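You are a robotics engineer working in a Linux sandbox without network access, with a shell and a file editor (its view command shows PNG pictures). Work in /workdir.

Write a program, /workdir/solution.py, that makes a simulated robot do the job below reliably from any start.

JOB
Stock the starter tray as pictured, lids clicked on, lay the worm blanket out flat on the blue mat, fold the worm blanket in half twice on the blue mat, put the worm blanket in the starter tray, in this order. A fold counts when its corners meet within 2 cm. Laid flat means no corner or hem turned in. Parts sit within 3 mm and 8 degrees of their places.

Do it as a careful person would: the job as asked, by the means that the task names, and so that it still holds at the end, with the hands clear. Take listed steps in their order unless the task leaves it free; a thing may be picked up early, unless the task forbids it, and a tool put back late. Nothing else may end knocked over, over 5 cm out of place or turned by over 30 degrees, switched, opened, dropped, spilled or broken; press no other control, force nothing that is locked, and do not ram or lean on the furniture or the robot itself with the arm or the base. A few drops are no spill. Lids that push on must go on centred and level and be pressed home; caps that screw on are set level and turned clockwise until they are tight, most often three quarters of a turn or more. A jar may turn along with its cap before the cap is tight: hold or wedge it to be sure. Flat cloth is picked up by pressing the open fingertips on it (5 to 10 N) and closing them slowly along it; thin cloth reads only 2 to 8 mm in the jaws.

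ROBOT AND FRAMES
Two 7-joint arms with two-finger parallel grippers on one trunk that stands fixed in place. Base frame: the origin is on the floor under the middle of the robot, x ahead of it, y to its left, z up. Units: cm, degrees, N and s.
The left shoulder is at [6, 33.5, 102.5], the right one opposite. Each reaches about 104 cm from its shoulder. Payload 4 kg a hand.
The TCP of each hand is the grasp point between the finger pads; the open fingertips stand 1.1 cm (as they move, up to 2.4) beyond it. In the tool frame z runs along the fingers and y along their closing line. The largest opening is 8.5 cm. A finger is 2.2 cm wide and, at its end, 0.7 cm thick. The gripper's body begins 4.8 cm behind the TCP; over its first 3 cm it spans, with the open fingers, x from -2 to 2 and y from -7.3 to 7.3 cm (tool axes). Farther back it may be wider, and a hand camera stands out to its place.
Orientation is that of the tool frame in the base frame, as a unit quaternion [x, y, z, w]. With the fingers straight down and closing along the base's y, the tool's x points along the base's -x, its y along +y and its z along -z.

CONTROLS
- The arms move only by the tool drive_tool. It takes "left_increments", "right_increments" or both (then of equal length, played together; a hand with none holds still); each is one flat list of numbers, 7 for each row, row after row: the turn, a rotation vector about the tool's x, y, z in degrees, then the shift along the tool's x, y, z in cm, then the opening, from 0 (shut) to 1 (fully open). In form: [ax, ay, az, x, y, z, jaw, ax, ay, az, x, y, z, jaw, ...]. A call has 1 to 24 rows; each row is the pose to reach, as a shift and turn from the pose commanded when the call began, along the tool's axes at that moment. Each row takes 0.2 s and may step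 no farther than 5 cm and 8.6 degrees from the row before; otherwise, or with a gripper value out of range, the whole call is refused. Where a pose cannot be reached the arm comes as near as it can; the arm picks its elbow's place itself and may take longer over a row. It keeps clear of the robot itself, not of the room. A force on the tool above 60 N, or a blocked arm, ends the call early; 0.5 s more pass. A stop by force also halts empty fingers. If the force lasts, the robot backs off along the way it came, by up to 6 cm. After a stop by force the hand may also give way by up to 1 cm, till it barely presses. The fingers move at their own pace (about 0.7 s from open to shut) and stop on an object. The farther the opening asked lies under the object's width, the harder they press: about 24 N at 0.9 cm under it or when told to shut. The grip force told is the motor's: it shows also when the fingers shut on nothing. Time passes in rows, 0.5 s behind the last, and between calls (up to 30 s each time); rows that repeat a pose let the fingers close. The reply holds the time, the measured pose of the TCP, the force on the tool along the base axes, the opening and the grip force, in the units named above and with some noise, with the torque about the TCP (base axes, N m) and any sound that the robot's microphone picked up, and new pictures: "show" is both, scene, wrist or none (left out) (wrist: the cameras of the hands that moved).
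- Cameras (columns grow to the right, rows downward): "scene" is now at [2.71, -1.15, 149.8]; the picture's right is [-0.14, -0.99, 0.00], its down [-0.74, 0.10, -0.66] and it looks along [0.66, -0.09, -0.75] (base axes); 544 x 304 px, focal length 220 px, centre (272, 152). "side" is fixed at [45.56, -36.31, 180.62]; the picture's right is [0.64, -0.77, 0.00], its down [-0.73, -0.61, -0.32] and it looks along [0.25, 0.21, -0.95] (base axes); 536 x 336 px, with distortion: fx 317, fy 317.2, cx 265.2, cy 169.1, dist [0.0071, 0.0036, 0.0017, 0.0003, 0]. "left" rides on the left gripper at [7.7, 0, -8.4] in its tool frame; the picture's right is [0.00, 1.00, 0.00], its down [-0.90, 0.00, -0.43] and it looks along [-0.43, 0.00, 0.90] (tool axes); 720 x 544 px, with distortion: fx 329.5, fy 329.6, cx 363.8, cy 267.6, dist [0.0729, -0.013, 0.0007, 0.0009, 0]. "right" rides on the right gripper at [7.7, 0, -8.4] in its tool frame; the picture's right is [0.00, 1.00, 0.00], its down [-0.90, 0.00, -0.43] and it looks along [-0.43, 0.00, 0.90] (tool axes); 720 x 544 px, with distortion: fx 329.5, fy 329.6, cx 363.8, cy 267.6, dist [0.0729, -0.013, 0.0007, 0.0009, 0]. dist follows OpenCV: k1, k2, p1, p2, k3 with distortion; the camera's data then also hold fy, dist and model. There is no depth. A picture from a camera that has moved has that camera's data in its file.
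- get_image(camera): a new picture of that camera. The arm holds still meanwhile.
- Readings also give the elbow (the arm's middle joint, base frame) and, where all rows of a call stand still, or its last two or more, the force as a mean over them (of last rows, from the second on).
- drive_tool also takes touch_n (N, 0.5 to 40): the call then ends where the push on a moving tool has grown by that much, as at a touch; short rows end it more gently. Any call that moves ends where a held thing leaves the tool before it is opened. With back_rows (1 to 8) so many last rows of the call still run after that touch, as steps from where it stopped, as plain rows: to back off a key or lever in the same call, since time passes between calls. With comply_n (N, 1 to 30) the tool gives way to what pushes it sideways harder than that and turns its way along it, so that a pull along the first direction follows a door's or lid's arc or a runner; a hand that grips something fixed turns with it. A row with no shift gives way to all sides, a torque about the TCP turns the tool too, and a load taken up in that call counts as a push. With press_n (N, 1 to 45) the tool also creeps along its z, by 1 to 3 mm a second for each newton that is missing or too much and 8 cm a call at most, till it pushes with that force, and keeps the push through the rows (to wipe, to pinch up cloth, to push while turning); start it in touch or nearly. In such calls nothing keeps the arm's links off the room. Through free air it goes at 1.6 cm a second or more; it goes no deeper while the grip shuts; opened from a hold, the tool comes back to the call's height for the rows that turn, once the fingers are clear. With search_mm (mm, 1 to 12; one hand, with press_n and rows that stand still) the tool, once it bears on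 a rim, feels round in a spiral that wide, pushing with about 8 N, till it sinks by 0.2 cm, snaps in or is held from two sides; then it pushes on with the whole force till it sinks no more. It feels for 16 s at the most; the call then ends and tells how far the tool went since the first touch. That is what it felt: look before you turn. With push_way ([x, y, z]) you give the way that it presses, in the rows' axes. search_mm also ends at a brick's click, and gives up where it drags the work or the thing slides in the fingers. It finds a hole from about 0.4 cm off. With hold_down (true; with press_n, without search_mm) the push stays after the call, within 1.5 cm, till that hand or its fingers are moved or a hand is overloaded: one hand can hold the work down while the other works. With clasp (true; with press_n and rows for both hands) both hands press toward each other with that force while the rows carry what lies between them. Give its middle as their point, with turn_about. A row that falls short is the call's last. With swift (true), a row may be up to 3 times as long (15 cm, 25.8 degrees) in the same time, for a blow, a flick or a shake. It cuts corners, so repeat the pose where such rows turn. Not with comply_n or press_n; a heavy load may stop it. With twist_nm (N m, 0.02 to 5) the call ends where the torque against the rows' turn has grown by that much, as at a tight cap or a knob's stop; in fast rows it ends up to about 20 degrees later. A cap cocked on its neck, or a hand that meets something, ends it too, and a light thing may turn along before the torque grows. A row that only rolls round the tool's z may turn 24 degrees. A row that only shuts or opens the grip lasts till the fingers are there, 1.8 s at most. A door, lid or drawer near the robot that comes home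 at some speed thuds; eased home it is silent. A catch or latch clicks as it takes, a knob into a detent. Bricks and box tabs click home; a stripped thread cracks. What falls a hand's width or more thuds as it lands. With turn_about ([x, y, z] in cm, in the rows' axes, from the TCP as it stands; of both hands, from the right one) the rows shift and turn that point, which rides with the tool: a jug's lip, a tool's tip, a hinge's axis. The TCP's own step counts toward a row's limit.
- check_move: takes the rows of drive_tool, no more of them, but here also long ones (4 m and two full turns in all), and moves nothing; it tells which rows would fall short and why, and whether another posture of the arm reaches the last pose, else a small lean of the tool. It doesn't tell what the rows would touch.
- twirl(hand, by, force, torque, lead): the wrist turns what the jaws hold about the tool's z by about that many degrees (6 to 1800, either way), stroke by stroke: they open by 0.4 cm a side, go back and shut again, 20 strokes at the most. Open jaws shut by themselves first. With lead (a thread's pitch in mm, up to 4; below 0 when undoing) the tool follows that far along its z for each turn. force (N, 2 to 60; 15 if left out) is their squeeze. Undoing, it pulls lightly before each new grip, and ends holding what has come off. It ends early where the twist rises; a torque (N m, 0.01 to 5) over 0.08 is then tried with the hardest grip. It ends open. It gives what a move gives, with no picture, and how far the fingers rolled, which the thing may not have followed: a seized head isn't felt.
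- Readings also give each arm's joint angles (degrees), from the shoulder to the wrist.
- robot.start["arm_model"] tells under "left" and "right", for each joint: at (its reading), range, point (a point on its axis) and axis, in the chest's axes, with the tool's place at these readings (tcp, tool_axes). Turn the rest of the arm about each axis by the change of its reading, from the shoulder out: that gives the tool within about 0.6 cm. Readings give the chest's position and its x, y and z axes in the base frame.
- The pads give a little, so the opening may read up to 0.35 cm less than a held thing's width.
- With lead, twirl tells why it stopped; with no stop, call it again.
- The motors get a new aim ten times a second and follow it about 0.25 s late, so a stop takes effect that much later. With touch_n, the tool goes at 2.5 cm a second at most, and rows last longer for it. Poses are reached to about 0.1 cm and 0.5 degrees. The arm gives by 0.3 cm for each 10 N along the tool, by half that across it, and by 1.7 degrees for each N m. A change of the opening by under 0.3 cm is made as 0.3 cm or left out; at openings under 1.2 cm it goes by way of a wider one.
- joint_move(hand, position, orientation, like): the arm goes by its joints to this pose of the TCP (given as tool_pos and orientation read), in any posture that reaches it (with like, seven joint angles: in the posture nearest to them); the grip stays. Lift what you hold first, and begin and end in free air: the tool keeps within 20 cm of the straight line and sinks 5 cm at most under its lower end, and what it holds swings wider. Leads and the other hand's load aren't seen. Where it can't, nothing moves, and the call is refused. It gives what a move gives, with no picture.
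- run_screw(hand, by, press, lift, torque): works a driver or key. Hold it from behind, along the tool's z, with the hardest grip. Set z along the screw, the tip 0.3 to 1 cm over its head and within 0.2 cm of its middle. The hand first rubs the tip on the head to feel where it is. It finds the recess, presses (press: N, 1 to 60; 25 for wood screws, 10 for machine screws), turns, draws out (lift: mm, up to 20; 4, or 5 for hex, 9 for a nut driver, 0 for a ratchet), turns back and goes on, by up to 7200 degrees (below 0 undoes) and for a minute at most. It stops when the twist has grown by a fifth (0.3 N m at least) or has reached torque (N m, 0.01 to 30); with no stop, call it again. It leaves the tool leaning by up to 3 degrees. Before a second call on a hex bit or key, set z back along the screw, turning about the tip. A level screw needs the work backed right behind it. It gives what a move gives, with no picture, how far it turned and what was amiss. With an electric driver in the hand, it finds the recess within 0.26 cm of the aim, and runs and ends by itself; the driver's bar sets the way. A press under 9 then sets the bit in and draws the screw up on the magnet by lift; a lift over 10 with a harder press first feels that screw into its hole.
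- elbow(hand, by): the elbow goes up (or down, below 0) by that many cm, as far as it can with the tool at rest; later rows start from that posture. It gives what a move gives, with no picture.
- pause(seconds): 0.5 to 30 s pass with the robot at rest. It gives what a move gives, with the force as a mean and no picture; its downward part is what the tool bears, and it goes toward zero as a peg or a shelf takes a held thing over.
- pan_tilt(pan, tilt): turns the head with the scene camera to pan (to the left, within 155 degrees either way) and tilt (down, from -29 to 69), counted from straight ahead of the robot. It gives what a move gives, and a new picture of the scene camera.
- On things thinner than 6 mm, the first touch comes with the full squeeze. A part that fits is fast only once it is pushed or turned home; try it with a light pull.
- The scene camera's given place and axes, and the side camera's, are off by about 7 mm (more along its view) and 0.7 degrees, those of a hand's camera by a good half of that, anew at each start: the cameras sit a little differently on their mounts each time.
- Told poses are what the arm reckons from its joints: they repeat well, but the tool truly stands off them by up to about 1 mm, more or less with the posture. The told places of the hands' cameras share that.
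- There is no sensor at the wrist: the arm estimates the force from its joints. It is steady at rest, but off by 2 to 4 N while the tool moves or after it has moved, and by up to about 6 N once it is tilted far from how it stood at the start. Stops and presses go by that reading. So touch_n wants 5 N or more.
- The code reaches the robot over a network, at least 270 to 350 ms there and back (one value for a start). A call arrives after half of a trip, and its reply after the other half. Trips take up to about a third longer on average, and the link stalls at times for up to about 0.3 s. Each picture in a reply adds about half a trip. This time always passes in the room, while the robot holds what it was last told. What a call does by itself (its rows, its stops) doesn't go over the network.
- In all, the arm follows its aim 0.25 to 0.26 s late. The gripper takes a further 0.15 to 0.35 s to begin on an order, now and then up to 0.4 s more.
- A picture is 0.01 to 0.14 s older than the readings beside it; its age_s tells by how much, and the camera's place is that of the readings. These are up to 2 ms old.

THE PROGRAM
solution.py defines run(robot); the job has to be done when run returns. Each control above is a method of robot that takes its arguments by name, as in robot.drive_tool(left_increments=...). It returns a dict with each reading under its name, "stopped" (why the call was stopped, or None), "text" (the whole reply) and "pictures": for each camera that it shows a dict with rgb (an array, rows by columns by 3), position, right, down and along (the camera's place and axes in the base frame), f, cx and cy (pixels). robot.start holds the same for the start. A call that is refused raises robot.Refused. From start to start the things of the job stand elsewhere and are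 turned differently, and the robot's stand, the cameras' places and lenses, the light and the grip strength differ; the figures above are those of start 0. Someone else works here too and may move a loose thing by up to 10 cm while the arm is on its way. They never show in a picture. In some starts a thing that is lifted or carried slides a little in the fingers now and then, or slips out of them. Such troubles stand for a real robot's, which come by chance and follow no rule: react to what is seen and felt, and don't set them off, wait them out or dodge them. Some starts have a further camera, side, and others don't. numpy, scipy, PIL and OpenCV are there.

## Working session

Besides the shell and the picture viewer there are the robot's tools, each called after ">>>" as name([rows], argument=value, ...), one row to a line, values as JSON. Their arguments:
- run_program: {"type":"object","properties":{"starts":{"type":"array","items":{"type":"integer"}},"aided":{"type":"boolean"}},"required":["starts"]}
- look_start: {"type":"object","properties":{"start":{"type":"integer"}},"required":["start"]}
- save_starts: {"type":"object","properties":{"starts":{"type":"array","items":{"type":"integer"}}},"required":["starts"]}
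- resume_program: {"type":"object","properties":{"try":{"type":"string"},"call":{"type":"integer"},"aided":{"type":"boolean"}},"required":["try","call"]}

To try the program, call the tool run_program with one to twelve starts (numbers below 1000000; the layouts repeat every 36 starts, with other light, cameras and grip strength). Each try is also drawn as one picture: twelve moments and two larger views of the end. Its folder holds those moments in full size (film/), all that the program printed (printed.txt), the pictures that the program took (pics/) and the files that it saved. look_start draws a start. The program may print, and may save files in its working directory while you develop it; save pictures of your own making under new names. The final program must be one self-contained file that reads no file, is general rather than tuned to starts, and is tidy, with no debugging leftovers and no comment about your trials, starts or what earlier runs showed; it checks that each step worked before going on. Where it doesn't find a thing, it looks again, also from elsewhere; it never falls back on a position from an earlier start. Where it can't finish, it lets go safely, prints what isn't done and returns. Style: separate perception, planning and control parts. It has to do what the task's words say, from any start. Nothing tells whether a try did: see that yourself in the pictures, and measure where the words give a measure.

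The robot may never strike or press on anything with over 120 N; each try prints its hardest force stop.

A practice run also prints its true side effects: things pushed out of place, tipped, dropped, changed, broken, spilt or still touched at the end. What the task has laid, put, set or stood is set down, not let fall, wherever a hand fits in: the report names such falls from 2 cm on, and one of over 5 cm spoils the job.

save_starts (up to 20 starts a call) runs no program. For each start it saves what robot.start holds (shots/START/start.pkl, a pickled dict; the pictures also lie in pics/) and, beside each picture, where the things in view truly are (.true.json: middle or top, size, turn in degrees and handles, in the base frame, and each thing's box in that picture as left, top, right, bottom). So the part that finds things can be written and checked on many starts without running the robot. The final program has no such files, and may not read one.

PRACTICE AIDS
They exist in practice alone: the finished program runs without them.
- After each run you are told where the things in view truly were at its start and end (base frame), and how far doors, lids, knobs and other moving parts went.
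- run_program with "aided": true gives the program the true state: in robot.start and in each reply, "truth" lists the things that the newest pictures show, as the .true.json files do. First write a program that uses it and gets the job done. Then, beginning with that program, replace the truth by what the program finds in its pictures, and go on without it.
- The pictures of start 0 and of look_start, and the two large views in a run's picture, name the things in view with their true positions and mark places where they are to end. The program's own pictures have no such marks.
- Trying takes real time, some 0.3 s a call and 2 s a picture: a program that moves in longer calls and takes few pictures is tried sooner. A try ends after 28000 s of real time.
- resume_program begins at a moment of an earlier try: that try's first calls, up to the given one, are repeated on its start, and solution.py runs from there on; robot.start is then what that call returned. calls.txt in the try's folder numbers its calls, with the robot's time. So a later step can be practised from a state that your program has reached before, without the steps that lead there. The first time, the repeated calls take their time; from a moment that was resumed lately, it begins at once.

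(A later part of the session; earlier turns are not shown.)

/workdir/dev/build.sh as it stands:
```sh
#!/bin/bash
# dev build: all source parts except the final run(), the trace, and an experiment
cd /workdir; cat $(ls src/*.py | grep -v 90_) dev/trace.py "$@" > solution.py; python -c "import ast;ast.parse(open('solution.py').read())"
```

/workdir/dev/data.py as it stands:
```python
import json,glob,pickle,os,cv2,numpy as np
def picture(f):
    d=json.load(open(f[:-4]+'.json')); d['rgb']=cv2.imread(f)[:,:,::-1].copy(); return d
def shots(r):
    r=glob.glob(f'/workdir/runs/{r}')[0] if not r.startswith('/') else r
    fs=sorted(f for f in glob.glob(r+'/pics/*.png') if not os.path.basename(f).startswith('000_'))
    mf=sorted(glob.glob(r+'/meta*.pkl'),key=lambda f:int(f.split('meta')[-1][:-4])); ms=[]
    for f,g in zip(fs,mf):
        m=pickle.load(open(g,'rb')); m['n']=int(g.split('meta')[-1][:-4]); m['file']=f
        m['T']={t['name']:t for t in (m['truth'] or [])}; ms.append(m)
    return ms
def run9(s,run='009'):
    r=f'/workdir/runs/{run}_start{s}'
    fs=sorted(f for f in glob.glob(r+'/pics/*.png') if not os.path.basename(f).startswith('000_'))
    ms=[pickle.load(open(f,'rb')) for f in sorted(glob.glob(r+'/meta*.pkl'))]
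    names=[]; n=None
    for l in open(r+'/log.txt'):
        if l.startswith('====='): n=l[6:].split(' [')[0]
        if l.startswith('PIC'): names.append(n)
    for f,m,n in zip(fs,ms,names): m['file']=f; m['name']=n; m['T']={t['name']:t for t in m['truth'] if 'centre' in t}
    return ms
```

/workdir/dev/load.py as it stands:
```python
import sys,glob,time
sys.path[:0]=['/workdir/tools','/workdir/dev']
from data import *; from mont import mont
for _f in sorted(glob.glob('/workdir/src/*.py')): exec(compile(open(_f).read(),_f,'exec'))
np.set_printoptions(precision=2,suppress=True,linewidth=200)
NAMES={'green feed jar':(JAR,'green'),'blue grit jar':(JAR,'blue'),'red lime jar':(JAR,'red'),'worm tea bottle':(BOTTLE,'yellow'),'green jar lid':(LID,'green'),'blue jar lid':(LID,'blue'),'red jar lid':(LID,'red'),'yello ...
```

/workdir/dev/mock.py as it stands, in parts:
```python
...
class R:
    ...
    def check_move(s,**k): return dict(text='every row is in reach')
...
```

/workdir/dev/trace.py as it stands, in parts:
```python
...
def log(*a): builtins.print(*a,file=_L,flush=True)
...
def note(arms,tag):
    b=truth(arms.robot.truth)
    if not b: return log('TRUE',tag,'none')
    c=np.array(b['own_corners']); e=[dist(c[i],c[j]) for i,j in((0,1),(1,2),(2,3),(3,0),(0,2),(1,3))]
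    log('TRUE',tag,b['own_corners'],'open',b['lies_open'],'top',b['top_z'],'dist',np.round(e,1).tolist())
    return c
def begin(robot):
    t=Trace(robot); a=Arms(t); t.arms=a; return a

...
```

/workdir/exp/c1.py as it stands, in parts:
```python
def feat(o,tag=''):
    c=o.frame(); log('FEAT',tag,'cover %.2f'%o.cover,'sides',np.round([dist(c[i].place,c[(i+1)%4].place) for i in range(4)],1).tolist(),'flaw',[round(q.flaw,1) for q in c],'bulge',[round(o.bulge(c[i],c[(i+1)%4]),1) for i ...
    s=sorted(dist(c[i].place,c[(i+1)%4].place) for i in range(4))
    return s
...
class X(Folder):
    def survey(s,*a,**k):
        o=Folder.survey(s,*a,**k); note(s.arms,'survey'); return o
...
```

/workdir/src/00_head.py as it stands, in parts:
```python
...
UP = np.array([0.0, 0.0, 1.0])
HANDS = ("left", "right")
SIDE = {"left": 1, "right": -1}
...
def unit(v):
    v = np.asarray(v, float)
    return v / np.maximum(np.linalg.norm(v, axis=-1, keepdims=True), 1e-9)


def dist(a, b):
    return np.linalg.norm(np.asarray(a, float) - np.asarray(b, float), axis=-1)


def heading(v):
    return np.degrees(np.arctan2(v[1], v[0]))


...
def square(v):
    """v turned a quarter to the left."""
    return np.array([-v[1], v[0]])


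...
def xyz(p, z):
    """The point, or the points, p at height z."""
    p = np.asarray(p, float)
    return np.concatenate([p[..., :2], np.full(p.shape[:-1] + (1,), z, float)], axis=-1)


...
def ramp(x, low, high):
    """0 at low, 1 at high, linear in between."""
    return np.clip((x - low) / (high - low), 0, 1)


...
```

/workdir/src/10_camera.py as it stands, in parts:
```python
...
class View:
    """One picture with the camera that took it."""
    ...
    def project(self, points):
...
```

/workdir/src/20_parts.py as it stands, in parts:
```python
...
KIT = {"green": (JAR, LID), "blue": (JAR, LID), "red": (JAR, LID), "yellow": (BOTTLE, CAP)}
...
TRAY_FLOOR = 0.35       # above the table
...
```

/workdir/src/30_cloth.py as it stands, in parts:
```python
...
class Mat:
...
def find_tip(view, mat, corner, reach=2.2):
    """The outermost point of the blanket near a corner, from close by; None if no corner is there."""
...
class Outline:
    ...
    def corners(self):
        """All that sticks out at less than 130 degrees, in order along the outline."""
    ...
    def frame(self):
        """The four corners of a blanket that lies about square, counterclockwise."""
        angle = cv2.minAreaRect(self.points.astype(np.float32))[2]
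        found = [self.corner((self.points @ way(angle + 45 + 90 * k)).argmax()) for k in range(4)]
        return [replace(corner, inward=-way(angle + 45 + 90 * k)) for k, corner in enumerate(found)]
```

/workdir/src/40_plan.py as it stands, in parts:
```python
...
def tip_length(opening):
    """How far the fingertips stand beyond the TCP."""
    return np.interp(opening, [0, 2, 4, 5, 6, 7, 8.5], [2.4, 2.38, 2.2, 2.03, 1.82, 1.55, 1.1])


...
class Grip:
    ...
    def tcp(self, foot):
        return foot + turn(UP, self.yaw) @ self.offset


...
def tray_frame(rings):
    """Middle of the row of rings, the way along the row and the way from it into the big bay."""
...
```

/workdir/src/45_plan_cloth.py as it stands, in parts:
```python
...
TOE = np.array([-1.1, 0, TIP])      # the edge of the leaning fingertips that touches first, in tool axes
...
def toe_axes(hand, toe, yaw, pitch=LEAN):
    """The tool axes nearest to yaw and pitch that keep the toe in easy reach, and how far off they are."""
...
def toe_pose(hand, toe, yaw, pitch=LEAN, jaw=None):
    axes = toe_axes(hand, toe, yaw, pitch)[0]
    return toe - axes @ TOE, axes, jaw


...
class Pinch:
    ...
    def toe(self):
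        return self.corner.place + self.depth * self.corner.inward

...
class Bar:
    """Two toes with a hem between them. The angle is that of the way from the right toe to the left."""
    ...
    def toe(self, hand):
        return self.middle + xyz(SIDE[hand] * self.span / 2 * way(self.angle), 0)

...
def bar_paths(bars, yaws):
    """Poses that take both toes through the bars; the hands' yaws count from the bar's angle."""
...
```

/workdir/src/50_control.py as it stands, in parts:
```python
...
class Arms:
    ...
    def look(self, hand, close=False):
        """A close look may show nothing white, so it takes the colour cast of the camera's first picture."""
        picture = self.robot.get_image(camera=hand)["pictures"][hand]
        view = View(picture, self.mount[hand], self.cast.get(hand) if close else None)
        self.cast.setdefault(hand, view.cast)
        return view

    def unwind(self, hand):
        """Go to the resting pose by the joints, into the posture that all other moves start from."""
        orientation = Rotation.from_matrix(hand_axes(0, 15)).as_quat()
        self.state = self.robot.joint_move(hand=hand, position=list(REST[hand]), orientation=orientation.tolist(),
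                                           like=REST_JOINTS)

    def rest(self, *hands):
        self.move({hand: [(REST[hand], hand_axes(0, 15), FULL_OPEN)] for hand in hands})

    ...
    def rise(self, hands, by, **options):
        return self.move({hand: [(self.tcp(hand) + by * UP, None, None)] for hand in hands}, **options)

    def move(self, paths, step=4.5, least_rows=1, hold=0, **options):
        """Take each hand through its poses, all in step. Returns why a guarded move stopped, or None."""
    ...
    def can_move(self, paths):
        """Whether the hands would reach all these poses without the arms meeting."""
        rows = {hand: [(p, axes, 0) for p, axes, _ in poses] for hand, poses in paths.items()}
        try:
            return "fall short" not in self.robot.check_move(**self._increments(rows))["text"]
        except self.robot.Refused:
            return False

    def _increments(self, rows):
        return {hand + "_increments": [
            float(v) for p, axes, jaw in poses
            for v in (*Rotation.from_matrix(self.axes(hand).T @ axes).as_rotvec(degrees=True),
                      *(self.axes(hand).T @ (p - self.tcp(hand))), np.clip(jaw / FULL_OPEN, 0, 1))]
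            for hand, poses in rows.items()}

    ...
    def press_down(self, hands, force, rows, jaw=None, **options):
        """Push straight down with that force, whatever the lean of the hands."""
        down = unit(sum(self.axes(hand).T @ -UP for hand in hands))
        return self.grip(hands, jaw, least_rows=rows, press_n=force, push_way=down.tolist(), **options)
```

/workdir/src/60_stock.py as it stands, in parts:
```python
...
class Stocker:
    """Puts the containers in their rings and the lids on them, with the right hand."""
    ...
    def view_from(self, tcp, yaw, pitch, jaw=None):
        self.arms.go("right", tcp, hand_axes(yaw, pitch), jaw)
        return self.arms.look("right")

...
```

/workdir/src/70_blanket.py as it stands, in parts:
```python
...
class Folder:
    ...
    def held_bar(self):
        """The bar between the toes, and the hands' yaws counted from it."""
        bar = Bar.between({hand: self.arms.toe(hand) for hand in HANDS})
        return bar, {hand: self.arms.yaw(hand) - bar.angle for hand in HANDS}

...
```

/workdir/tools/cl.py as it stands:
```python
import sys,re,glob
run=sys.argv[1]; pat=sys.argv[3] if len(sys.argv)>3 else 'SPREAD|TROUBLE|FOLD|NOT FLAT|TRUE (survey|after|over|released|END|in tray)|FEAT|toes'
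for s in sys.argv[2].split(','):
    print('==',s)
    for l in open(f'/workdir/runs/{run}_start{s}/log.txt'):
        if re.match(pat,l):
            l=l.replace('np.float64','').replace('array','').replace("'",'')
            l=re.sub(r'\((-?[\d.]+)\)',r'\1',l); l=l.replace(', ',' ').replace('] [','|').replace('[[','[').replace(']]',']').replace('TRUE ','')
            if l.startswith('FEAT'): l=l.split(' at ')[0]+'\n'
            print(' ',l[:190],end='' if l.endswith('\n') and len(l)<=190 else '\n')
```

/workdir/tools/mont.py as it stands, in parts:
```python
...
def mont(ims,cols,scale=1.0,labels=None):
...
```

```bash
cd /workdir && for s in 0 1 2 3 4 5 7 8 9 10 11; do echo -n "$s: "; grep -c "PIC fold" runs/014_start$s/log.txt; done; python tools/cl.py 014 0,1,2,3,4,5 'FOLD|TRUE (after|over|released|pinched|END|in tray)|toes' | cut -c1-200 | tail -70
```

```text
0: 12
1: 12
2: 0
3: 0
4: 12
5: 12
7: 0
8: 0
9: 0
10: 0
11: 0
  after wipe [55.3 -9.0 74.5|56.7 26.8 76.2|82.4 28.3 75.7|81.4 -8.2 75.2] open 0.95 top 76.2 dist [35.9 25.7 36.5 26.1 46.1 42.8]
  FOLD 1 0 {left: (-44 9) right: (45 0)}
  pinched [55.5 -8.8 74.5|56.6 26.3 76.2|82.3 28.2 75.8|80.7 -7.8 75.6] open 0.92 top 76.2 dist [35.2 25.8 36.0 25.2 45.7 41.8]
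  over [56.7 26.3 75.4|56.3 26.9 76.0|82.8 28.8 74.4|83.1 27.9 76.4] open 0.44 top 76.6 dist [0.9 26.6 2.2 26.5 26.2 26.8]
  toes {left: (([82.47 28.53 75.11]) -45) right: (([57.45 27.06 75.36]) 45)} low {left: ([83.2  28.72]) right: ([56.75 27.61])}
  released [57.1 26.2 75.6|56.3 26.9 76.0|82.8 28.8 74.3|83.0 27.8 76.8] open 0.44 top 76.8 dist [1.1 26.6 2.7 26.0 25.9 26.7]
  after brush [57.0 26.9 75.2|56.1 27.0 75.9|82.8 28.8 74.3|83.6 28.7 76.3] open 0.45 top 76.5 dist [1.1 26.8 2.2 26.7 25.9 27.6]
  after pat [57.0 26.8 75.4|56.1 27.0 75.9|82.8 28.8 74.4|83.3 28.9 76.1] open 0.45 top 76.4 dist [1.0 26.8 1.8 26.4 25.9 27.3]
  FOLD 2 0 {left: (43 1) right: (-2 55)}
  pinched [57.5 26.7 75.7|56.3 26.8 76.1|81.4 28.1 75.3|81.5 28.2 76.6] open 0.43 top 77.1 dist [1.3 25.1 1.3 24.1 23.9 25.2]
  over [57.6 26.8 75.7|56.3 26.8 76.1|68.3 28.5 86.2|68.5 28.7 87.5] open 0.21 top 88.1 dist [1.4 15.8 1.3 16.2 15.1 16.8]
  toes {left: (([68.17 28.43 85.14]) 43) right: (([65.81 14.33 85.27]) -2)} low {left: ([57.81 29.77]) right: ([55.8  13.46])}
  released [57.5 26.8 75.7|56.3 26.7 76.1|68.7 26.7 77.4|67.1 27.4 77.4] open 0.23 top 79.9 dist [1.3 12.5 1.7 9.8 11.3 10.9]
  after brush [55.1 30.3 75.1|56.1 26.8 76.0|68.6 26.8 77.7|65.9 27.7 77.2] open 0.23 top 78.3 dist [3.7 12.6 2.9 11.3 14.2 9.9]
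  after pat [55.2 30.2 75.2|56.1 26.8 76.0|68.6 26.7 77.6|66.0 27.7 77.2] open 0.23 top 78.3 dist [3.6 12.6 2.8 11.3 14.1 10.0]
  pinched [57.1 30.6 76.1|56.4 25.4 76.0|68.7 26.6 77.6|66.2 28.1 76.9] open 0.19 top 78.6 dist [5.2 12.5 3.0 9.5 12.4 10.2]
  in tray [72.2 -17.0 77.0|85.6 -35.2 74.5|78.7 -14.7 75.5|89.3 -15.3 79.2] open 0.29 top 79.3 dist [22.7 21.7 11.2 17.3 7.1 20.8]
  released [71.0 -17.8 75.6|85.5 -35.2 74.5|78.7 -14.7 75.5|89.2 -15.3 79.2] open 0.31 top 79.3 dist [22.7 21.6 11.1 18.7 8.3 20.8]
  END [71.0 -17.8 75.6|85.5 -35.2 74.5|78.7 -14.7 75.5|89.2 -15.3 79.2] open 0.31 top 79.3 dist [22.7 21.6 11.1 18.7 8.3 20.8]
== 2
  released [55.4 -5.7 74.7|55.4 16.2 74.9|76.4 23.4 75.1|79.2 -9.6 77.0] open 0.71 top 77.0 dist [21.9 22.2 33.2 24.2 35.9 35.2]
  released [55.5 -6.7 75.3|56.6 15.5 75.3|79.0 24.1 74.6|80.6 -10.0 76.9] open 0.77 top 76.9 dist [22.2 24.0 34.2 25.4 38.7 35.1]
  released [57.8 -0.8 74.6|60.6 22.1 76.6|82.8 26.7 75.0|81.3 -8.4 76.3] open 0.76 top 77.7 dist [23.2 22.7 35.2 24.8 37.2 36.9]
  released [58.7 27.9 74.3|83.6 26.7 75.6|87.8 4.0 74.8|53.4 5.1 76.9] open 0.73 top 76.9 dist [25.0 23.1 34.5 23.6 37.7 37.2]
== 3
  released [67.4 -8.9 75.3|56.2 20.1 74.9|81.1 24.1 76.1|74.4 -10.0 75.0] open 0.62 top 77.3 dist [31.1 25.2 34.8 7.1 35.7 35.2]
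== 4
  released [59.3 23.3 74.5|57.4 -9.7 74.4|76.6 -13.0 75.5|79.9 23.2 74.4] open 0.71 top 77.7 dist [33.1 19.5 36.4 20.6 40.2 39.9]
  released [57.6 26.0 74.3|56.3 -9.8 75.1|77.1 -9.3 74.9|73.7 27.4 75.8] open 0.75 top 77.3 dist [35.8 20.8 36.9 16.2 40.3 41.1]
  released [56.0 29.2 74.3|54.3 -8.5 74.9|80.8 -8.2 74.6|82.2 26.4 75.3] open 0.91 top 75.9 dist [37.7 26.5 34.6 26.4 44.9 44.7]
  after spread [56.0 29.2 74.3|54.3 -8.5 74.9|80.0 -9.7 74.4|82.0 26.7 74.9] open 0.92 top 75.8 dist [37.7 25.7 36.5 26.1 45.7 44.8]
  FOLD 1 0.5 {left: (-45 8) right: (42 0)}
  pinched [55.1 27.9 74.3|55.3 -8.8 74.6|79.7 -9.5 75.6|81.8 26.5 75.0] open 0.89 top 76.5 dist [36.7 24.4 36.1 26.7 44.8 44.1]
  over [55.0 27.9 74.3|56.1 27.2 75.4|82.4 26.3 76.3|81.9 26.5 74.8] open 0.44 top 76.3 dist [1.7 26.3 1.6 26.9 27.5 25.8]
  toes {left: (([80.87 26.33 75.12]) 0) right: (([56.6  28.24 75.15]) 6)} low {left: ([81.53 26.78]) right: ([56.05 28.87])}
  released [55.0 27.9 74.3|56.5 31.7 76.0|82.9 29.4 75.1|82.0 26.5 74.4] open 0.51 top 76.0 dist [4.4 26.5 3.1 27.0 28.0 26.1]
  after brush [55.0 27.9 74.3|56.5 31.8 76.0|83.0 29.7 74.7|82.2 26.4 74.4] open 0.51 top 76.0 dist [4.5 26.6 3.4 27.2 28.1 26.3]
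  after pat [55.0 27.9 74.3|56.5 31.7 76.0|83.0 29.7 74.8|82.2 26.4 74.3] open 0.51 top 76.0 dist [4.4 26.6 3.4 27.2 28.1 26.3]
  FOLD 2 0.5 {left: (42 0) right: (-5 51)}
  pinched [55.0 27.9 74.3|57.0 31.7 76.0|81.9 28.9 74.3|82.1 26.2 74.3] open 0.48 top 76.2 dist [4.6 25.1 2.7 27.2 26.9 25.8]
  over [55.0 27.9 74.3|57.0 31.8 76.0|57.5 30.7 75.9|63.4 12.4 76.2] open 0.21 top 77.9 dist [4.7 1.2 19.2 17.7 4.1 20.4]
  toes {left: (([56.57 29.9  75.9 ]) 42) right: (([54.38 14.08 76.03]) -6)} low {left: ([56.11 31.83]) right: ([54.06 12.18])}
  released [55.0 27.9 74.3|57.1 31.7 76.1|52.9 29.1 77.0|63.5 12.2 76.2] open 0.22 top 77.8 dist [4.7 5.0 20.0 18.0 3.6 20.5]
  after brush [55.0 27.9 74.3|56.2 33.2 74.1|47.7 33.7 70.6|60.3 10.6 76.2] open 0.31 top 76.8 dist [5.4 9.2 26.9 18.2 10.0 23.1]
  after pat [55.0 27.9 74.3|56.2 33.2 74.1|47.7 33.7 70.6|60.2 10.6 75.9] open 0.31 top 76.7 dist [5.4 9.2 26.8 18.1 10.0 23.0]
  pinched [55.0 27.9 74.3|55.7 32.6 74.7|47.6 34.0 72.1|57.3 11.2 75.6] open 0.3 top 77.6 dist [4.8 8.6 25.0 16.9 9.8 21.5]
  in tray [93.5 -26.5 74.1|88.5 -16.2 76.1|76.1 -14.9 75.2|79.6 -35.8 74.5] open 0.34 top 79.1 dist [11.6 12.5 21.2 16.7 20.9 21.6]
  released [93.5 -26.6 74.1|88.5 -16.2 76.1|76.2 -15.0 74.6|79.6 -35.8 74.5] open 0.35 top 79.2 dist [11.7 12.4 21.1 16.7 20.8 21.6]
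  END [93.5 -26.6 74.1|88.5 -16.2 76.1|76.2 -15.0 74.6|79.6 -35.8 74.5] open 0.35 top 79.2 dist [11.7 12.4 21.1 16.7 20.8 21.6]
== 5
  released [80.0 -10.5 74.8|78.3 25.9 74.3|52.0 25.3 74.1|54.1 -11.3 75.4] open 0.92 top 76.3 dist [36.4 26.3 36.7 25.9 45.5 44.4]
  after wipe [80.8 -11.3 74.6|78.3 25.9 74.3|52.0 25.3 74.1|53.7 -11.0 74.7] open 0.96 top 75.5 dist [37.3 26.3 36.3 27.1 46.6 44.4]
  FOLD 1 0.5 {left: (-43 10) right: (47 0)}
  pinched [80.0 -10.5 74.3|78.3 25.9 74.3|51.7 24.5 74.1|54.8 -10.3 75.5] open 0.93 top 76.0 dist [36.4 26.6 35.0 25.2 45.0 43.2]
  over [78.8 25.4 75.5|78.5 25.9 74.3|51.7 24.6 74.1|53.2 24.6 76.5] open 0.45 top 77.0 dist [1.3 26.8 2.8 25.6 27.1 25.4]
  toes {left: (([77.94 25.34 75.43]) 3) right: (([52.91 24.59 75.42]) 3)} low {left: ([78.39 25.87]) right: ([52.27 25.05])}
  released [78.6 26.4 76.2|78.5 25.9 74.3|51.7 24.6 74.1|53.0 24.4 75.9] open 0.46 top 76.6 dist [2.0 26.8 2.2 25.7 27.0 25.6]
  after brush [78.5 27.3 76.4|78.8 25.8 74.3|51.7 24.6 74.1|52.8 25.0 75.1] open 0.47 top 76.4 dist [2.6 27.1 1.5 25.8 27.0 26.0]
  after pat [78.5 27.4 76.4|79.1 26.1 74.3|51.7 24.6 74.1|53.0 24.8 74.7] open 0.47 top 76.4 dist [2.5 27.4 1.4 25.7 27.0 26.1]
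  FOLD 2 0.5 {left: (50 0) right: (-9 42)}
  pinched [77.8 28.1 76.5|78.2 26.7 74.3|51.8 24.6 74.1|53.5 24.1 75.0] open 0.43 top 77.7 dist [2.6 26.5 2.0 24.7 26.3 24.8]
  over [73.2 27.8 82.8|78.0 21.1 74.3|51.8 24.6 74.1|53.5 24.4 75.1] open 0.36 top 84.7 dist [11.8 26.4 2.0 21.4 23.3 24.7]
  toes {left: (([72.11 26.44 80.61]) 49) right: (([72.25 12.34 82.17]) -6)} low {left: ([53.23 26.49]) right: ([52.24  9.94])}
  released [75.0 26.0 74.4|78.0 21.0 74.3|51.8 24.6 74.1|53.5 24.4 75.1] open 0.4 top 78.7 dist [5.8 26.4 2.0 21.6 23.2 24.7]
  after brush [75.0 26.1 74.3|78.0 21.0 74.3|51.7 24.6 74.1|52.8 24.8 74.7] open 0.4 top 78.6 dist [5.9 26.5 1.3 22.2 23.3 25.5]
  after pat [75.0 26.1 74.3|78.0 21.0 74.3|51.7 24.6 74.1|52.8 24.8 74.9] open 0.4 top 78.6 dist [5.9 26.5 1.4 22.2 23.3 25.5]
  pinched [75.0 25.9 74.4|78.0 21.0 74.3|51.8 24.8 74.1|55.4 24.7 75.6] open 0.38 top 78.5 dist [5.7 26.5 3.9 19.7 23.2 22.9]
  in tray [90.8 -16.0 76.3|80.5 -16.0 74.5|84.7 -40.0 77.9|73.6 -19.3 76.3] open 0.33 top 80.0 dist [10.5 24.6 23.5 17.5 24.8 7.9]
  released [90.8 -16.0 76.3|80.5 -16.0 74.5|84.6 -40.0 77.9|73.5 -18.9 75.8] open 0.34 top 79.7 dist [10.5 24.6 23.9 17.5 24.8 7.7]
  END [90.8 -16.0 76.3|80.5 -16.0 74.5|84.6 -40.0 77.9|73.5 -18.9 75.8] open 0.34 top 79.7 dist [10.5 24.6 23.9 17.5 24.8 7.7]
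```

```bash
cd /workdir && python tools/show.py 014 0,1,4,5 "survey" "-2,-1" 2 0.85 && cp v/a.png v/b.png; python - <<'E'
exec(open('/workdir/dev/load.py').read())
import re
ims=[];lab=[]
for s in (0,1,4,5):
    ms=shots(f'014_start{s}')
    i=[k for k,m in enumerate(ms) if m['who'].startswith('fold')]
    for k in (i[2],i[3],i[5]+1):
        m=ms[k]; d=picture(m['file']); v=View(d,m['mount'][m['cam']]); im=d['rgb'][:,:,::-1].copy()
        im=np.clip(im.astype(float)*min(2.0,220/np.percentile(im,95)),0,255).astype(np.uint8)
        for j,c in enumerate(m['T']['worm blanket']['own_corners']):
            u=v.project(np.array(c)).astype(int); cv2.circle(im,tuple(u),2,(0,0,255),-1)
        ims.append(im); lab.append(f"s{s} {m['n']} {m['cam']}")
cv2.imwrite('v/a.png',mont(ims,3,0.68,lab))
E
```

```text
(no output)
```

View /workdir/v/a.png

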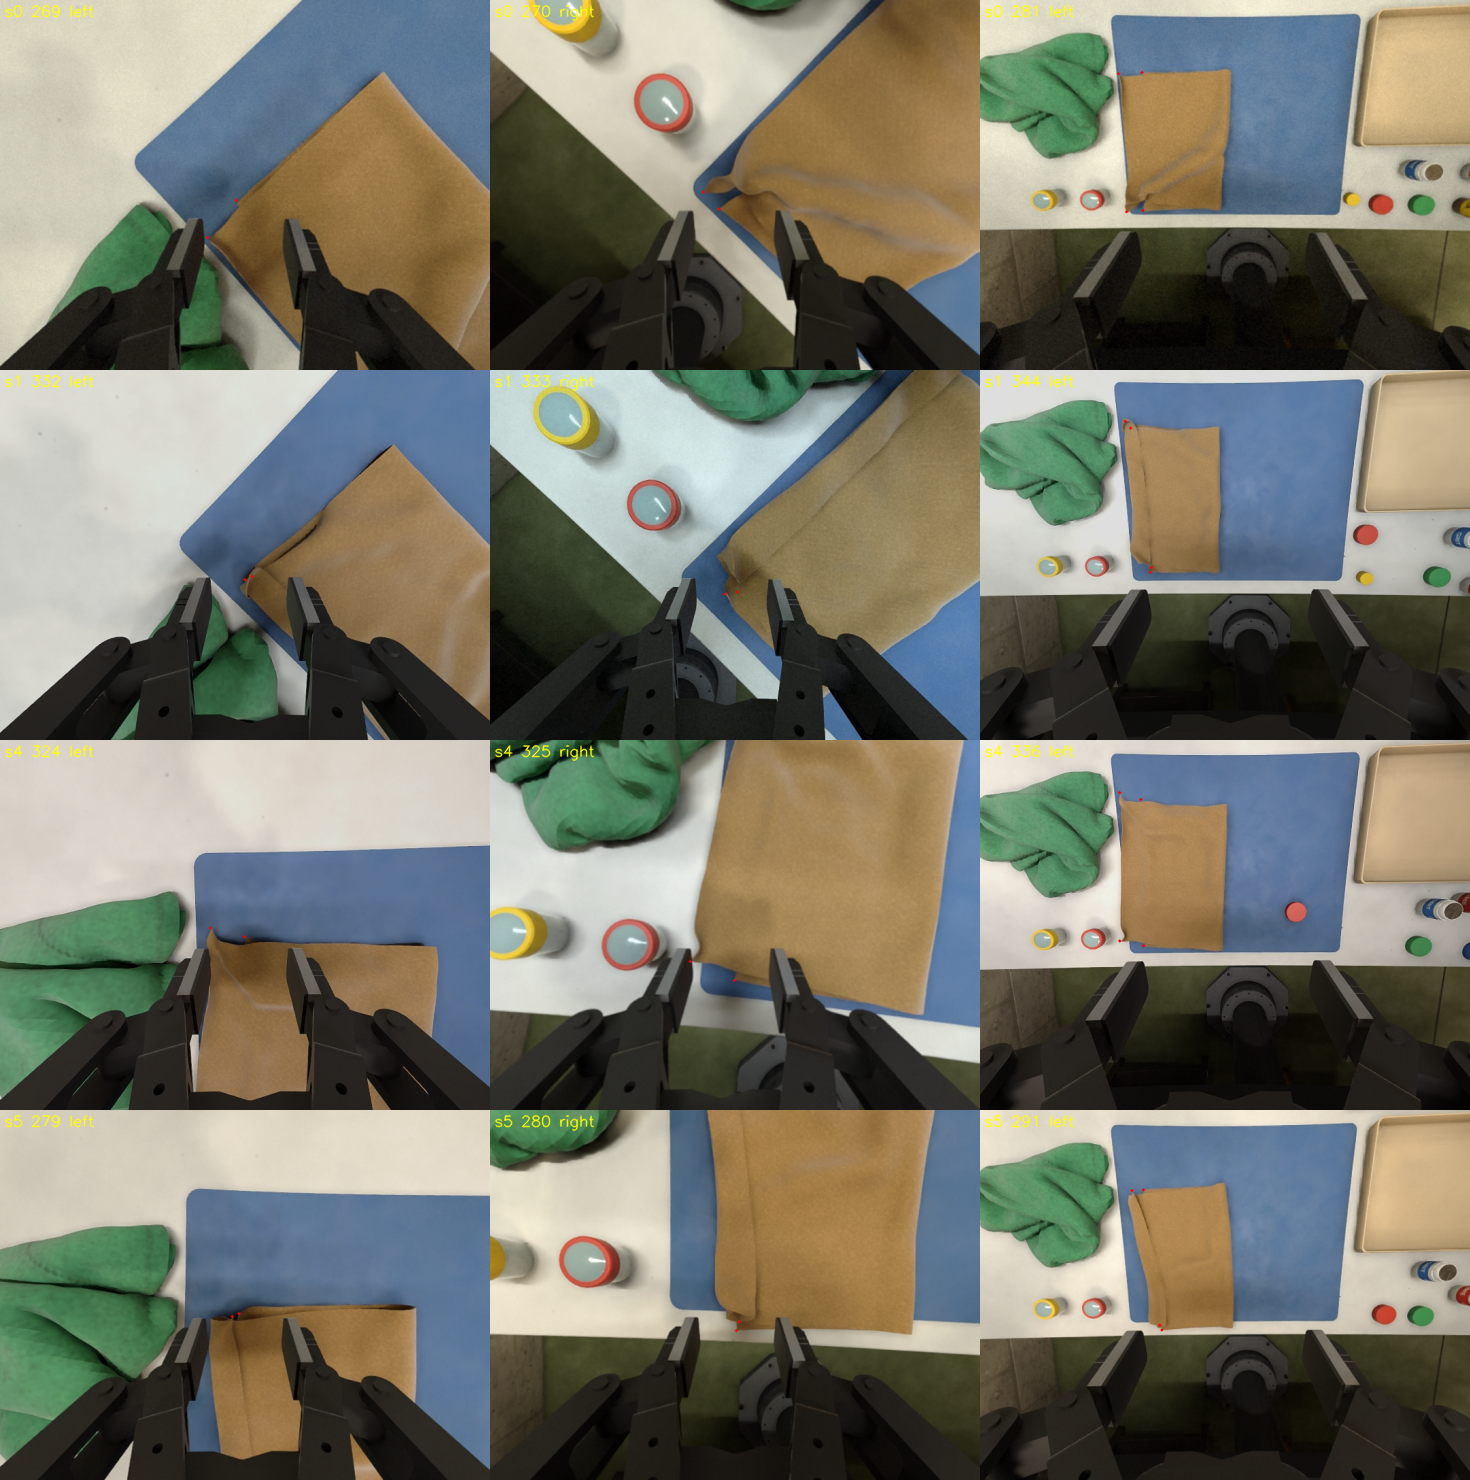

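```bash
cd /workdir
python -c "import mujoco" 2>&1 | tail -1; for s in 0 1 4 5; do echo == $s; grep -E "^(STOCKED|MAT|TRUE after (wipe|spread))" -B1 runs/014_start$s/log.txt | cut -c1-420; done; sed -n 255,262p runs/014_start0/calls.txt | cut -c1-200
```

```text
== 0
GAVE UP the green jar is no longer where it was seen
STOCKED {'green': 0, 'blue': 0, 'red': 0, 'yellow': 0} {'left': array([0., 0., 0., 0., 0., 0.]), 'right': array([ 0.17,  0.04,  0.47, -0.02,  0.09,  0.31])} table 74.08002943597765
--
185 PIC find_mat:1197<main<run left
MAT Mat(centre=array([71.53,  9.46]), half=array([17.94, 21.42]), angle=np.float64(0.11052746848886956), z=np.float64(74.28002943597765)) {'left': array([ 0.55, -0.06,  0.51,  0.13, -0.52, -0.25]), 'right': array([ 0.17,  0.04,  0.47, -0.02,  0.09,  0.31])}
--
251 t527/1179 smooth:1428<main<run  l[56.7  25.43 85.07] F[0 2 1] w3.99 g0 r[57.68 -7.45 84.67] F[1 1 0] w4.03 g0    | B [[54.3, 27.7, 74.7], [55.4, -8.3, 74.3], [80.7, -9.8, 74.7], [79.5, 27.4, 74.7]] open 0.92 top 76.0
TRUE after spread [[54.3, 27.7, 74.7], [55.4, -8.3, 74.3], [80.7, -9.8, 74.7], [79.5, 27.4, 74.7]] open 0.92 top 76.0 dist [36.0, 25.3, 37.2, 25.2, 45.9, 43.1]
== 1
GAVE UP the green jar is not seen in its place
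STOCKED {'green': 0, 'blue': 0, 'red': 0, 'yellow': 0} {'left': array([0., 0., 0., 0., 0., 0.]), 'right': array([ 0.33, -0.  , -1.1 ,  0.26,  0.15, -0.45])} table 74.11496533253377
--
234 PIC find_mat:1197<main<run left
MAT Mat(centre=array([71.8 ,  9.67]), half=array([18.  , 21.51]), angle=np.float64(-0.3990819980610362), z=np.float64(74.31496533253377)) {'left': array([-0.04, -0.14, -0.32, -0.32, -0.4 ,  0.52]), 'right': array([ 0.33, -0.  , -1.1 ,  0.26,  0.15, -0.45])}
--
314 t675/1702 smooth:1428<main<run  l[81.73 27.66 84.43] F[ 1  2 -2] w0.0 g32 r[80.99 -8.12 85.35] F[-4 -1  1] w0.0 g32    | B [[55.3, -9.0, 74.5], [56.7, 26.8, 76.2], [82.4, 28.3, 75.7], [81.4, -8.2, 75.2]] open 0.95 top 76.2
TRUE after wipe [[55.3, -9.0, 74.5], [56.7, 26.8, 76.2], [82.4, 28.3, 75.7], [81.4, -8.2, 75.2]] open 0.95 top 76.2 dist [35.9, 25.7, 36.5, 26.1, 46.1, 42.8]
== 4
GAVE UP the green jar is no longer where it was seen
STOCKED {'green': 0, 'blue': 0, 'red': 0, 'yellow': 0} {'left': array([0., 0., 0., 0., 0., 0.]), 'right': array([ 0.42, -0.03,  0.08, -0.38, -0.25, -0.12])} table 73.98351653759269
--
202 PIC find_mat:1197<main<run left
MAT Mat(centre=array([71.37,  9.48]), half=array([17.91, 21.4 ]), angle=np.float64(0.25745452056555446), z=np.float64(74.1835165375927)) {'left': array([0.11, 0.19, 0.37, 0.11, 0.  , 0.22]), 'right': array([ 0.42, -0.03,  0.08, -0.38, -0.25, -0.12])}
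--
306 t678/1981 smooth:1428<main<run  l[80.25 25.15 84.71] F[ 0  0 -1] w4.05 g0 r[78.73 -6.65 84.75] F[ 1  0 -1] w4.05 g0    | B [[56.0, 29.2, 74.3], [54.3, -8.5, 74.9], [80.0, -9.7, 74.4], [82.0, 26.7, 74.9]] open 0.92 top 75.8
TRUE after spread [[56.0, 29.2, 74.3], [54.3, -8.5, 74.9], [80.0, -9.7, 74.4], [82.0, 26.7, 74.9]] open 0.92 top 75.8 dist [37.7, 25.7, 36.5, 26.1, 45.7, 44.8]
== 5
GAVE UP the green jar is not seen in its place
STOCKED {'green': 0, 'blue': 0, 'red': 0, 'yellow': 0} {'left': array([0., 0., 0., 0., 0., 0.]), 'right': array([ 0.07,  0.09, -0.52, -0.11, -0.17, -0.01])} table 74.06120837718301
--
216 PIC find_mat:1197<main<run left
MAT Mat(centre=array([71.47,  9.43]), half=array([17.93, 21.41]), angle=np.float64(-0.06929044716538862), z=np.float64(74.26120837718301)) {'left': array([ 0.16,  0.06, -0.21,  0.21,  0.2 ,  0.28]), 'right': array([ 0.07,  0.09, -0.52, -0.11, -0.17, -0.01])}
--
261 t569/1247 smooth:1428<main<run  l[ 79.65 -10.02  84.94] F[-1 -2 -1] w0.0 g23 r[ 54.61 -10.93  85.4 ] F[2 2 1] w0.0 g24    | B [[80.8, -11.3, 74.6], [78.3, 25.9, 74.3], [52.0, 25.3, 74.1], [53.7, -11.0, 74.7]] open 0.96 top 75.5
TRUE after wipe [[80.8, -11.3, 74.6], [78.3, 25.9, 74.3], [52.0, 25.3, 74.1], [53.7, -11.0, 74.7]] open 0.96 top 75.5 dist [37.3, 26.3, 36.3, 27.1, 46.6, 44.4]
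255 531.9 s check_move
256 534.6 s drive_tool
257 534.9 s get_image
258 535.4 s get_image
259 537.3 s drive_tool
260 538.7 s drive_tool
261 547.5 s drive_tool
262 548.9 s drive_tool
```

```bash
cd /workdir && cat > exp/f0.py <<'E'
# fold experiments, resumed from a flat state
def restore(robot):
    a=begin(robot); st=Stocker(a); st.table=74.08; st.rings={c:np.array([x,-42.8,74.43]) for c,x in zip(KIT,(85.7,80.6,75.5,70.4))}; st.filled={c:1 for c in KIT}
    a.mount={'left':np.array([0.55,-0.06,0.51,0.13,-0.52,-0.25]),'right':np.array([0.17,0.04,0.47,-0.02,0.09,0.31])}
    f=X(a,st); f.mat=Mat(np.array([71.53,9.46]),np.array([17.94,21.42]),0.11,74.28); return a,st,f
def named(o):
    c=o.frame(); m=np.mean([q.place for q in c],axis=0)
    return {(int(np.sign(q.place[0]-m[0])),int(np.sign(q.place[1]-m[1]))):q for q in c}
def feat(o,tag=''):
    C=named(o); log('FEAT',tag,'cover %.2f'%o.cover,{k:np.round(q.place,1).tolist() for k,q in C.items()},'flaw',[round(float(q.flaw),1) for q in C.values()])
def tp(hand,toe,yaw,pitch,jaw):
    axes=toe_axes(hand,toe,yaw,pitch)[0]; return toe-axes@[TOE[0],0,tip_length(jaw)],axes,jaw
class X(Folder):
    def pics(s,hands=HANDS):
        for h in hands: s.arms.look(h,True)
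    def see(s,tag):
        s.arms.rest('right'); o=s.survey(); note(s.arms,tag); feat(o,tag); return named(o)
    def grab(s,corners,spec,force=6,shift=1.0):
        """spec: hand -> (bite, side, yaw, pitch, opening)"""
        arms,z=s.arms,s.mat.z; along=unit(corners['left'].place-corners['right'].place)
        into=square(along)*np.sign(square(along)@corners['left'].inward)
        def pose(h,up):
            bite,side,yaw,pitch,op=spec[h]; return tp(h,xyz(corners[h].place+bite*into-SIDE[h]*side*along,z+up),yaw,pitch,op)
        P={h:[pose(h,14),pose(h,5)] for h in HANDS}; log('CAN',arms.can_move(P)); arms.move(P)
        for h in HANDS:
            tip=find_tip(arms.look(h,True),s.mat,corners[h]); log('tip',h,corners[h].place,tip)
            if tip is not None: corners[h]=replace(corners[h],place=tip)
        arms.move({h:[pose(h,2.5),pose(h,0.6)] for h in HANDS},step=1.5); arms.press_down(HANDS,force,3)
        down=unit(sum(arms.axes(h).T@-UP for h in HANDS))
        s.shift={h:shift*(spec[h][4]/2-0.3)*abs(arms.axes(h)[:2,1]@along) for h in HANDS}
        arms.move({h:[(arms.tcp(h)-xyz(SIDE[h]*s.shift[h]*along,0),None,0)] for h in HANDS},least_rows=8,hold=1,press_n=force,push_way=down.tolist())
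        arms.rise(HANDS,0.7,hold=3); note(arms,'pinched'); log('toes',{h:(arms.toe(h),round(arms.yaw(h))) for h in HANDS}); s.pics()
        s.inset={h:spec[h][1]+s.shift[h] for h in HANDS}
    def over(s,lows,back,ends,height,apex):
        arms,z=s.arms,s.mat.z; along=unit(lows['left'].place-lows['right'].place); s.along=along
        T={h:arms.toe(h) for h in HANDS}; span=dist(T['left'][:2],T['right'][:2]); extra=(dist(lows['left'].place,lows['right'].place)-span-sum(s.inset.values()))/2
        fw=unit(sum(lows[h].place-T[h][:2] for h in HANDS)); fw=square(along)*np.sign(square(along)@fw); s.fw=fw
        G={h:xyz(lows[h].place-back[h]*fw-SIDE[h]*(s.inset[h]+extra)*along,z+height) for h in HANDS}
        L=np.mean([dist(T[h],G[h]) for h in HANDS]); Y={h:(arms.yaw(h),np.degrees(np.arccos(-arms.axes(h)[2,2]))) for h in HANDS}
        def pose(h,t):
            up=min(1.0*t*L,apex,0.7*(1-t)*L); k=ramp(t,0.15,0.8)
            return toe_pose(h,T[h]+t*(G[h]-T[h])+up*UP,Y[h][0]+k*(ends[h][0]-Y[h][0]),round(Y[h][1]+k*(ends[h][1]-Y[h][1])))
        P={h:[pose(h,t) for t in np.linspace(0,1,int(L/2)+1)[1:]] for h in HANDS}
        log('CAN',arms.can_move(P)); arms.move(P,hold=1); note(arms,'over'); log('toes',{h:(arms.toe(h),round(arms.yaw(h))) for h in HANDS},'low',{h:lows[h].place for h in HANDS}); s.pics()
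    def free(s,jaw=3.0,out=1.0,on=0.0):
        arms=s.arms
        arms.move({h:[(arms.tcp(h)+xyz(SIDE[h]*out*s.shift[h]*s.along+on*s.fw,0),None,jaw)] for h in HANDS},least_rows=6,hold=1); note(arms,'opened')
        arms.rise(HANDS,6,step=1.5); note(arms,'released'); s.pics()
    def wipe(s,corners,yaws,depth=2.8,drag=1.2,up=1.4,force=3):
        arms,z=s.arms,s.mat.z; hs=list(corners)
        P={h:[toe_pose(h,xyz(corners[h].place+depth*corners[h].inward,z+u),yaws[h],20,0) for u in (8,3,up)] for h in hs}
        log('CAN',arms.can_move(P)); arms.move(P,step=2.5); arms.press_down(hs,force+1,4); note(arms,'pressed')
        down=unit(sum(arms.axes(h).T@-UP for h in hs))
        arms.move({h:[(arms.tcp(h)-xyz(drag*corners[h].inward,0),None,None)] for h in hs},step=0.4,press_n=force,push_way=down.tolist())
        arms.rise(hs,8,step=2.5); note(arms,'wiped'); s.pics(hs)
    def carry(s):
        arms=s.arms; middle,along,inward=tray_frame(s.stocker.rings); centre=middle+17.3*inward
        held,yaws=s.held_bar(); floor=s.stocker.table+TRAY_FLOOR
        bar=lambda ahead,up:Bar(xyz(centre+ahead*along,floor+up),heading(inward),held.span)
        lifting=[held,replace(held,middle=held.middle+[8,-2,11]),replace(held,middle=held.middle+[9,-6,18]),bar(8,18)]
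        laying=[lifting[-1],bar(8,11),bar(-2,3),bar(-4.5,1.0)]
        log('CAN',arms.can_move(bar_paths(lifting+laying[1:],yaws)))
        arms.move(bar_paths(lifting,yaws),step=3.2,hold=2); note(arms,'hanging'); s.pics(); arms.move(bar_paths(laying,yaws),step=2.4); note(arms,'in tray')
        s.along=inward; s.fw=-along; s.free(3.5,0.5); arms.rise(HANDS,6)
        arms.rest('left'); s.stocker.view_from((70,-27,100),0,15,8.5); note(arms,'END')
E
cat > exp/f1.py <<'E'
def main(robot):
    a,st,f=restore(robot); a.rise(HANDS,10); a.rest('right'); a.look('right')
    C=f.see('start')
    f.grab({'left':C[1,-1],'right':C[-1,-1]},{'left':(1.6,1.9,-50,20,3.8),'right':(1.2,2.2,85,30,4.0)})
    f.over({'left':C[1,1],'right':C[-1,1]},{'left':2.6,'right':3.0},{'left':(-60,40),'right':(70,14)},1.0,10)
    f.free()
    C=f.see('fold1')
    f.wipe({'left':C[1,1],'right':C[-1,1]},{'left':-10,'right':50})
    C=f.see('fold1 wiped')
    f.grab({'left':C[1,1],'right':C[1,-1]},{'left':(1.9,2.4,-15,25,4.6),'right':(1.9,2.4,30,30,4.6)},force=8)
    f.over({'left':C[-1,1],'right':C[-1,-1]},{'left':2.8,'right':2.8},{'left':(-15,50),'right':(30,50)},1.6,7)
    f.free(3.5)
    C=f.see('fold2')
    f.grab({'left':C[-1,1],'right':C[-1,-1]},{'left':(2.0,2.4,-20,20,6),'right':(2.0,2.4,30,20,6)},force=9)
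    f.carry()
E
dev/build.sh exp/f0.py exp/f1.py && python dev/mock.py flat,f1,f1,f2 && grep -vE "^[0-9]+ (t|PIC|CHECK)" /tmp/mock/log.txt | cut -c1-250
```

```text
TRUE start none
FEAT start cover 0.95 {(1, 1): [80.6, 26.9], (-1, 1): [55.0, 26.8], (-1, -1): [55.3, -8.6], (1, -1): [80.6, -8.5]} flaw [0.3, 0.3, 0.3, 0.3]
CAN True
tip left [80.64 -8.51] [80.66 -9.21]
tip right [55.27 -8.64] [55.1  -8.81]
TRUE pinched none
toes {'left': (array([77.59, -7.7 , 75.42]), -49), 'right': (array([59.  , -7.49, 75.4 ]), 85)}
CAN True
TRUE over none
toes {'left': (array([77.51, 24.31, 75.28]), -60), 'right': (array([58.92, 23.79, 75.28]), 70)} low {'left': array([80.6 , 26.93]), 'right': array([55.02, 26.77])}
TRUE opened none
TRUE released none
TRUE fold1 none
FEAT fold1 cover 0.48 {(1, 1): [80.6, 26.9], (-1, 1): [55.0, 26.7], (-1, -1): [55.2, 9.0], (1, -1): [80.6, 9.0]} flaw [0.3, 0.3, 0.3, 0.2]
CAN True
TRUE pressed none
TRUE wiped none
TRUE fold1 wiped none
FEAT fold1 wiped cover 0.48 {(1, 1): [80.6, 26.9], (-1, 1): [55.0, 26.7], (-1, -1): [55.2, 9.0], (1, -1): [80.6, 9.0]} flaw [0.3, 0.3, 0.3, 0.2]
CAN True
tip left [80.65 26.88] [80.82 26.7 ]
tip right [80.65  9.04] [80.85  9.02]
TRUE pinched none
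toes {'left': (array([79.05, 22.34, 75.31]), -15), 'right': (array([79.08, 13.22, 75.32]), 30)}
CAN True
TRUE over none
toes {'left': (array([57.83, 22.34, 75.87]), -15), 'right': (array([57.92, 13.23, 75.87]), 30)} low {'left': array([54.99, 26.74]), 'right': array([55.16,  8.97])}
TRUE opened none
TRUE released none
TRUE fold2 none
FEAT fold2 cover 0.24 {(-1, 1): [55.1, 26.8], (-1, -1): [55.1, 9.0], (1, -1): [67.9, 9.0], (1, 1): [67.9, 26.8]} flaw [0.4, 0.4, 0.3, 0.3]
CAN True
tip left [55.09 26.84] [55.09 26.66]
tip right [55.13  9.  ] [55.06  9.08]
TRUE pinched none
toes {'left': (array([57.29, 21.66, 75.04]), -20), 'right': (array([57.22, 13.92, 75.03]), 30)}
CAN True
TRUE hanging none
TRUE in tray none
TRUE opened none
TRUE released none
TRUE END none
```

```bash
cd /workdir && cat > exp/q2.py <<'E'
def main(robot):
    a=begin(robot)
    for h in HANDS: a.unwind(h)
    def tp(hand,toe,yaw,pitch,jaw):
        axes=toe_axes(hand,toe,yaw,pitch)[0]; return toe-axes@[TOE[0],0,tip_length(jaw)],axes,jaw
    def ok(P):
        t=robot.check_move(**a._increments(P))['text']; return 'fall short' not in t
    for name,mid in (('far',(79,18.5,80)),('near',(57,18.5,80)),('tray',(80,-26,88))):
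        mid=np.array(mid,float)
        a.move({h:[tp(h,mid+[0,SIDE[h]*13,12],-SIDE[h]*25,30,4.5)] for h in HANDS})
        for yl,yr in ((0,0),(-15,30),(-30,45),(-45,45),(-45,60)):
            for pitch in (20,35,50):
                res=[]
                for jaw in (0,5.5):
                    lo,hi=4.0,20.0
                    for _ in range(4):
                        m=(lo+hi)/2; P={h:[tp(h,mid+[0,SIDE[h]*m/2,0],y,pitch,jaw)] for h,y in zip(HANDS,(yl,yr))}
                        if ok(P): hi=m
                        else: lo=m
                    res.append(hi)
                log('SEP',name,yl,yr,pitch,res,[(round(heading(P[h][0][1][:,0])),round(np.degrees(np.arccos(-P[h][0][1][2,2])))) for h in HANDS])
    P={h:[tp(h,mid+[0,SIDE[h]*2,0],0,20,0)] for h in HANDS}; log('TXT',robot.check_move(**a._increments(P))['text'])
E
dev/build.sh exp/q2.py
```

```text
(no output)
```

>>> run_program(starts=[0], aided=true)

```text
start 0: the program ran to its end; ended at 134 s after 366 calls; force stops 0; side effects: none; picture: runs/015_start0/film.png
truly, at the start (base frame, cm): green feed jar middle [62.9, -15.8, 76.7], turned -85.0 degrees; blue grit jar middle [63.0, -23.9, 76.7], turned -110.0 degrees; red lime jar middle [62.4, -34.8, 76.7], turned -53.0 degrees; worm tea bottle middle [55.7, -34.5, 78.2], turned 18.0 degrees; green jar lid middle [56.0, -26.8, 74.7], turned -94.0 degrees; blue jar lid middle [58.3, -41.3, 74.7], turned -87.0 degrees; red jar lid middle [56.0, -19.4, 74.7], turned -64.0 degrees; yellow bottle cap middle [57.1, -13.7, 74.8], turned -80.0 degrees; worm blanket middle [67.0, 6.8, 76.3], its own corners [[65.1, 10.3, 74.3], [60.9, -3.6, 75.1], [66.4, 13.2, 79.0], [67.2, 19.8, 74.3]], 23% lying open; blue mat top [71.5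, 9.5, 74.2], turned -90.0 degrees; starter tray top [78.0, -26.3, 74.4], turned -90.0 degrees; red bug viewer middle [57.5, 36.0, 76.0], turned -90.0 degrees; yellow bug viewer middle [57.5, 44.5, 76.0], turned -90.0 degrees; green t-shirt middle [76.2, 41.9, 76.6], its own corners (two of the hem, then the upper outer ends) [[78.0, 41.1, 74.1], [74.6, 47.0, 74.1], [72.4, 50.6, 74.5], [82.8, 34.6, 74.1]], the middle of its top edge [76.2, 53.4, 74.1], 23% lying open; starter tray middle [78.0, -29.5, 75.5], turned -90.0 degrees
truly, at the end (base frame, cm): green feed jar middle [62.9, -15.8, 76.7], turned -85.0 degrees; blue grit jar middle [63.0, -23.9, 76.7], turned -110.0 degrees; red lime jar middle [62.4, -34.8, 76.7], turned -53.0 degrees; worm tea bottle middle [55.7, -34.5, 78.2], turned 18.0 degrees; green jar lid middle [56.0, -26.8, 74.7], turned -94.0 degrees; blue jar lid middle [58.3, -41.3, 74.7], turned -87.0 degrees; red jar lid middle [56.0, -19.4, 74.7], turned -64.0 degrees; yellow bottle cap middle [57.1, -13.7, 74.8], turned -80.0 degrees; worm blanket middle [67.0, 6.8, 76.3], its own corners [[65.1, 10.3, 74.3], [60.9, -3.6, 75.1], [66.4, 13.2, 79.0], [67.2, 19.8, 74.3]], 23% lying open; blue mat top [71.5, 9.5, 74.2], turned -90.0 degrees; starter tray top [78.0, -26.3, 74.4], turned -90.0 degrees; starter tray middle [78.0, -29.5, 75.5], turned -90.0 degrees; starter kit leaflet middle [103.4, -29.5, 87.3], turned -90.0 degrees
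```

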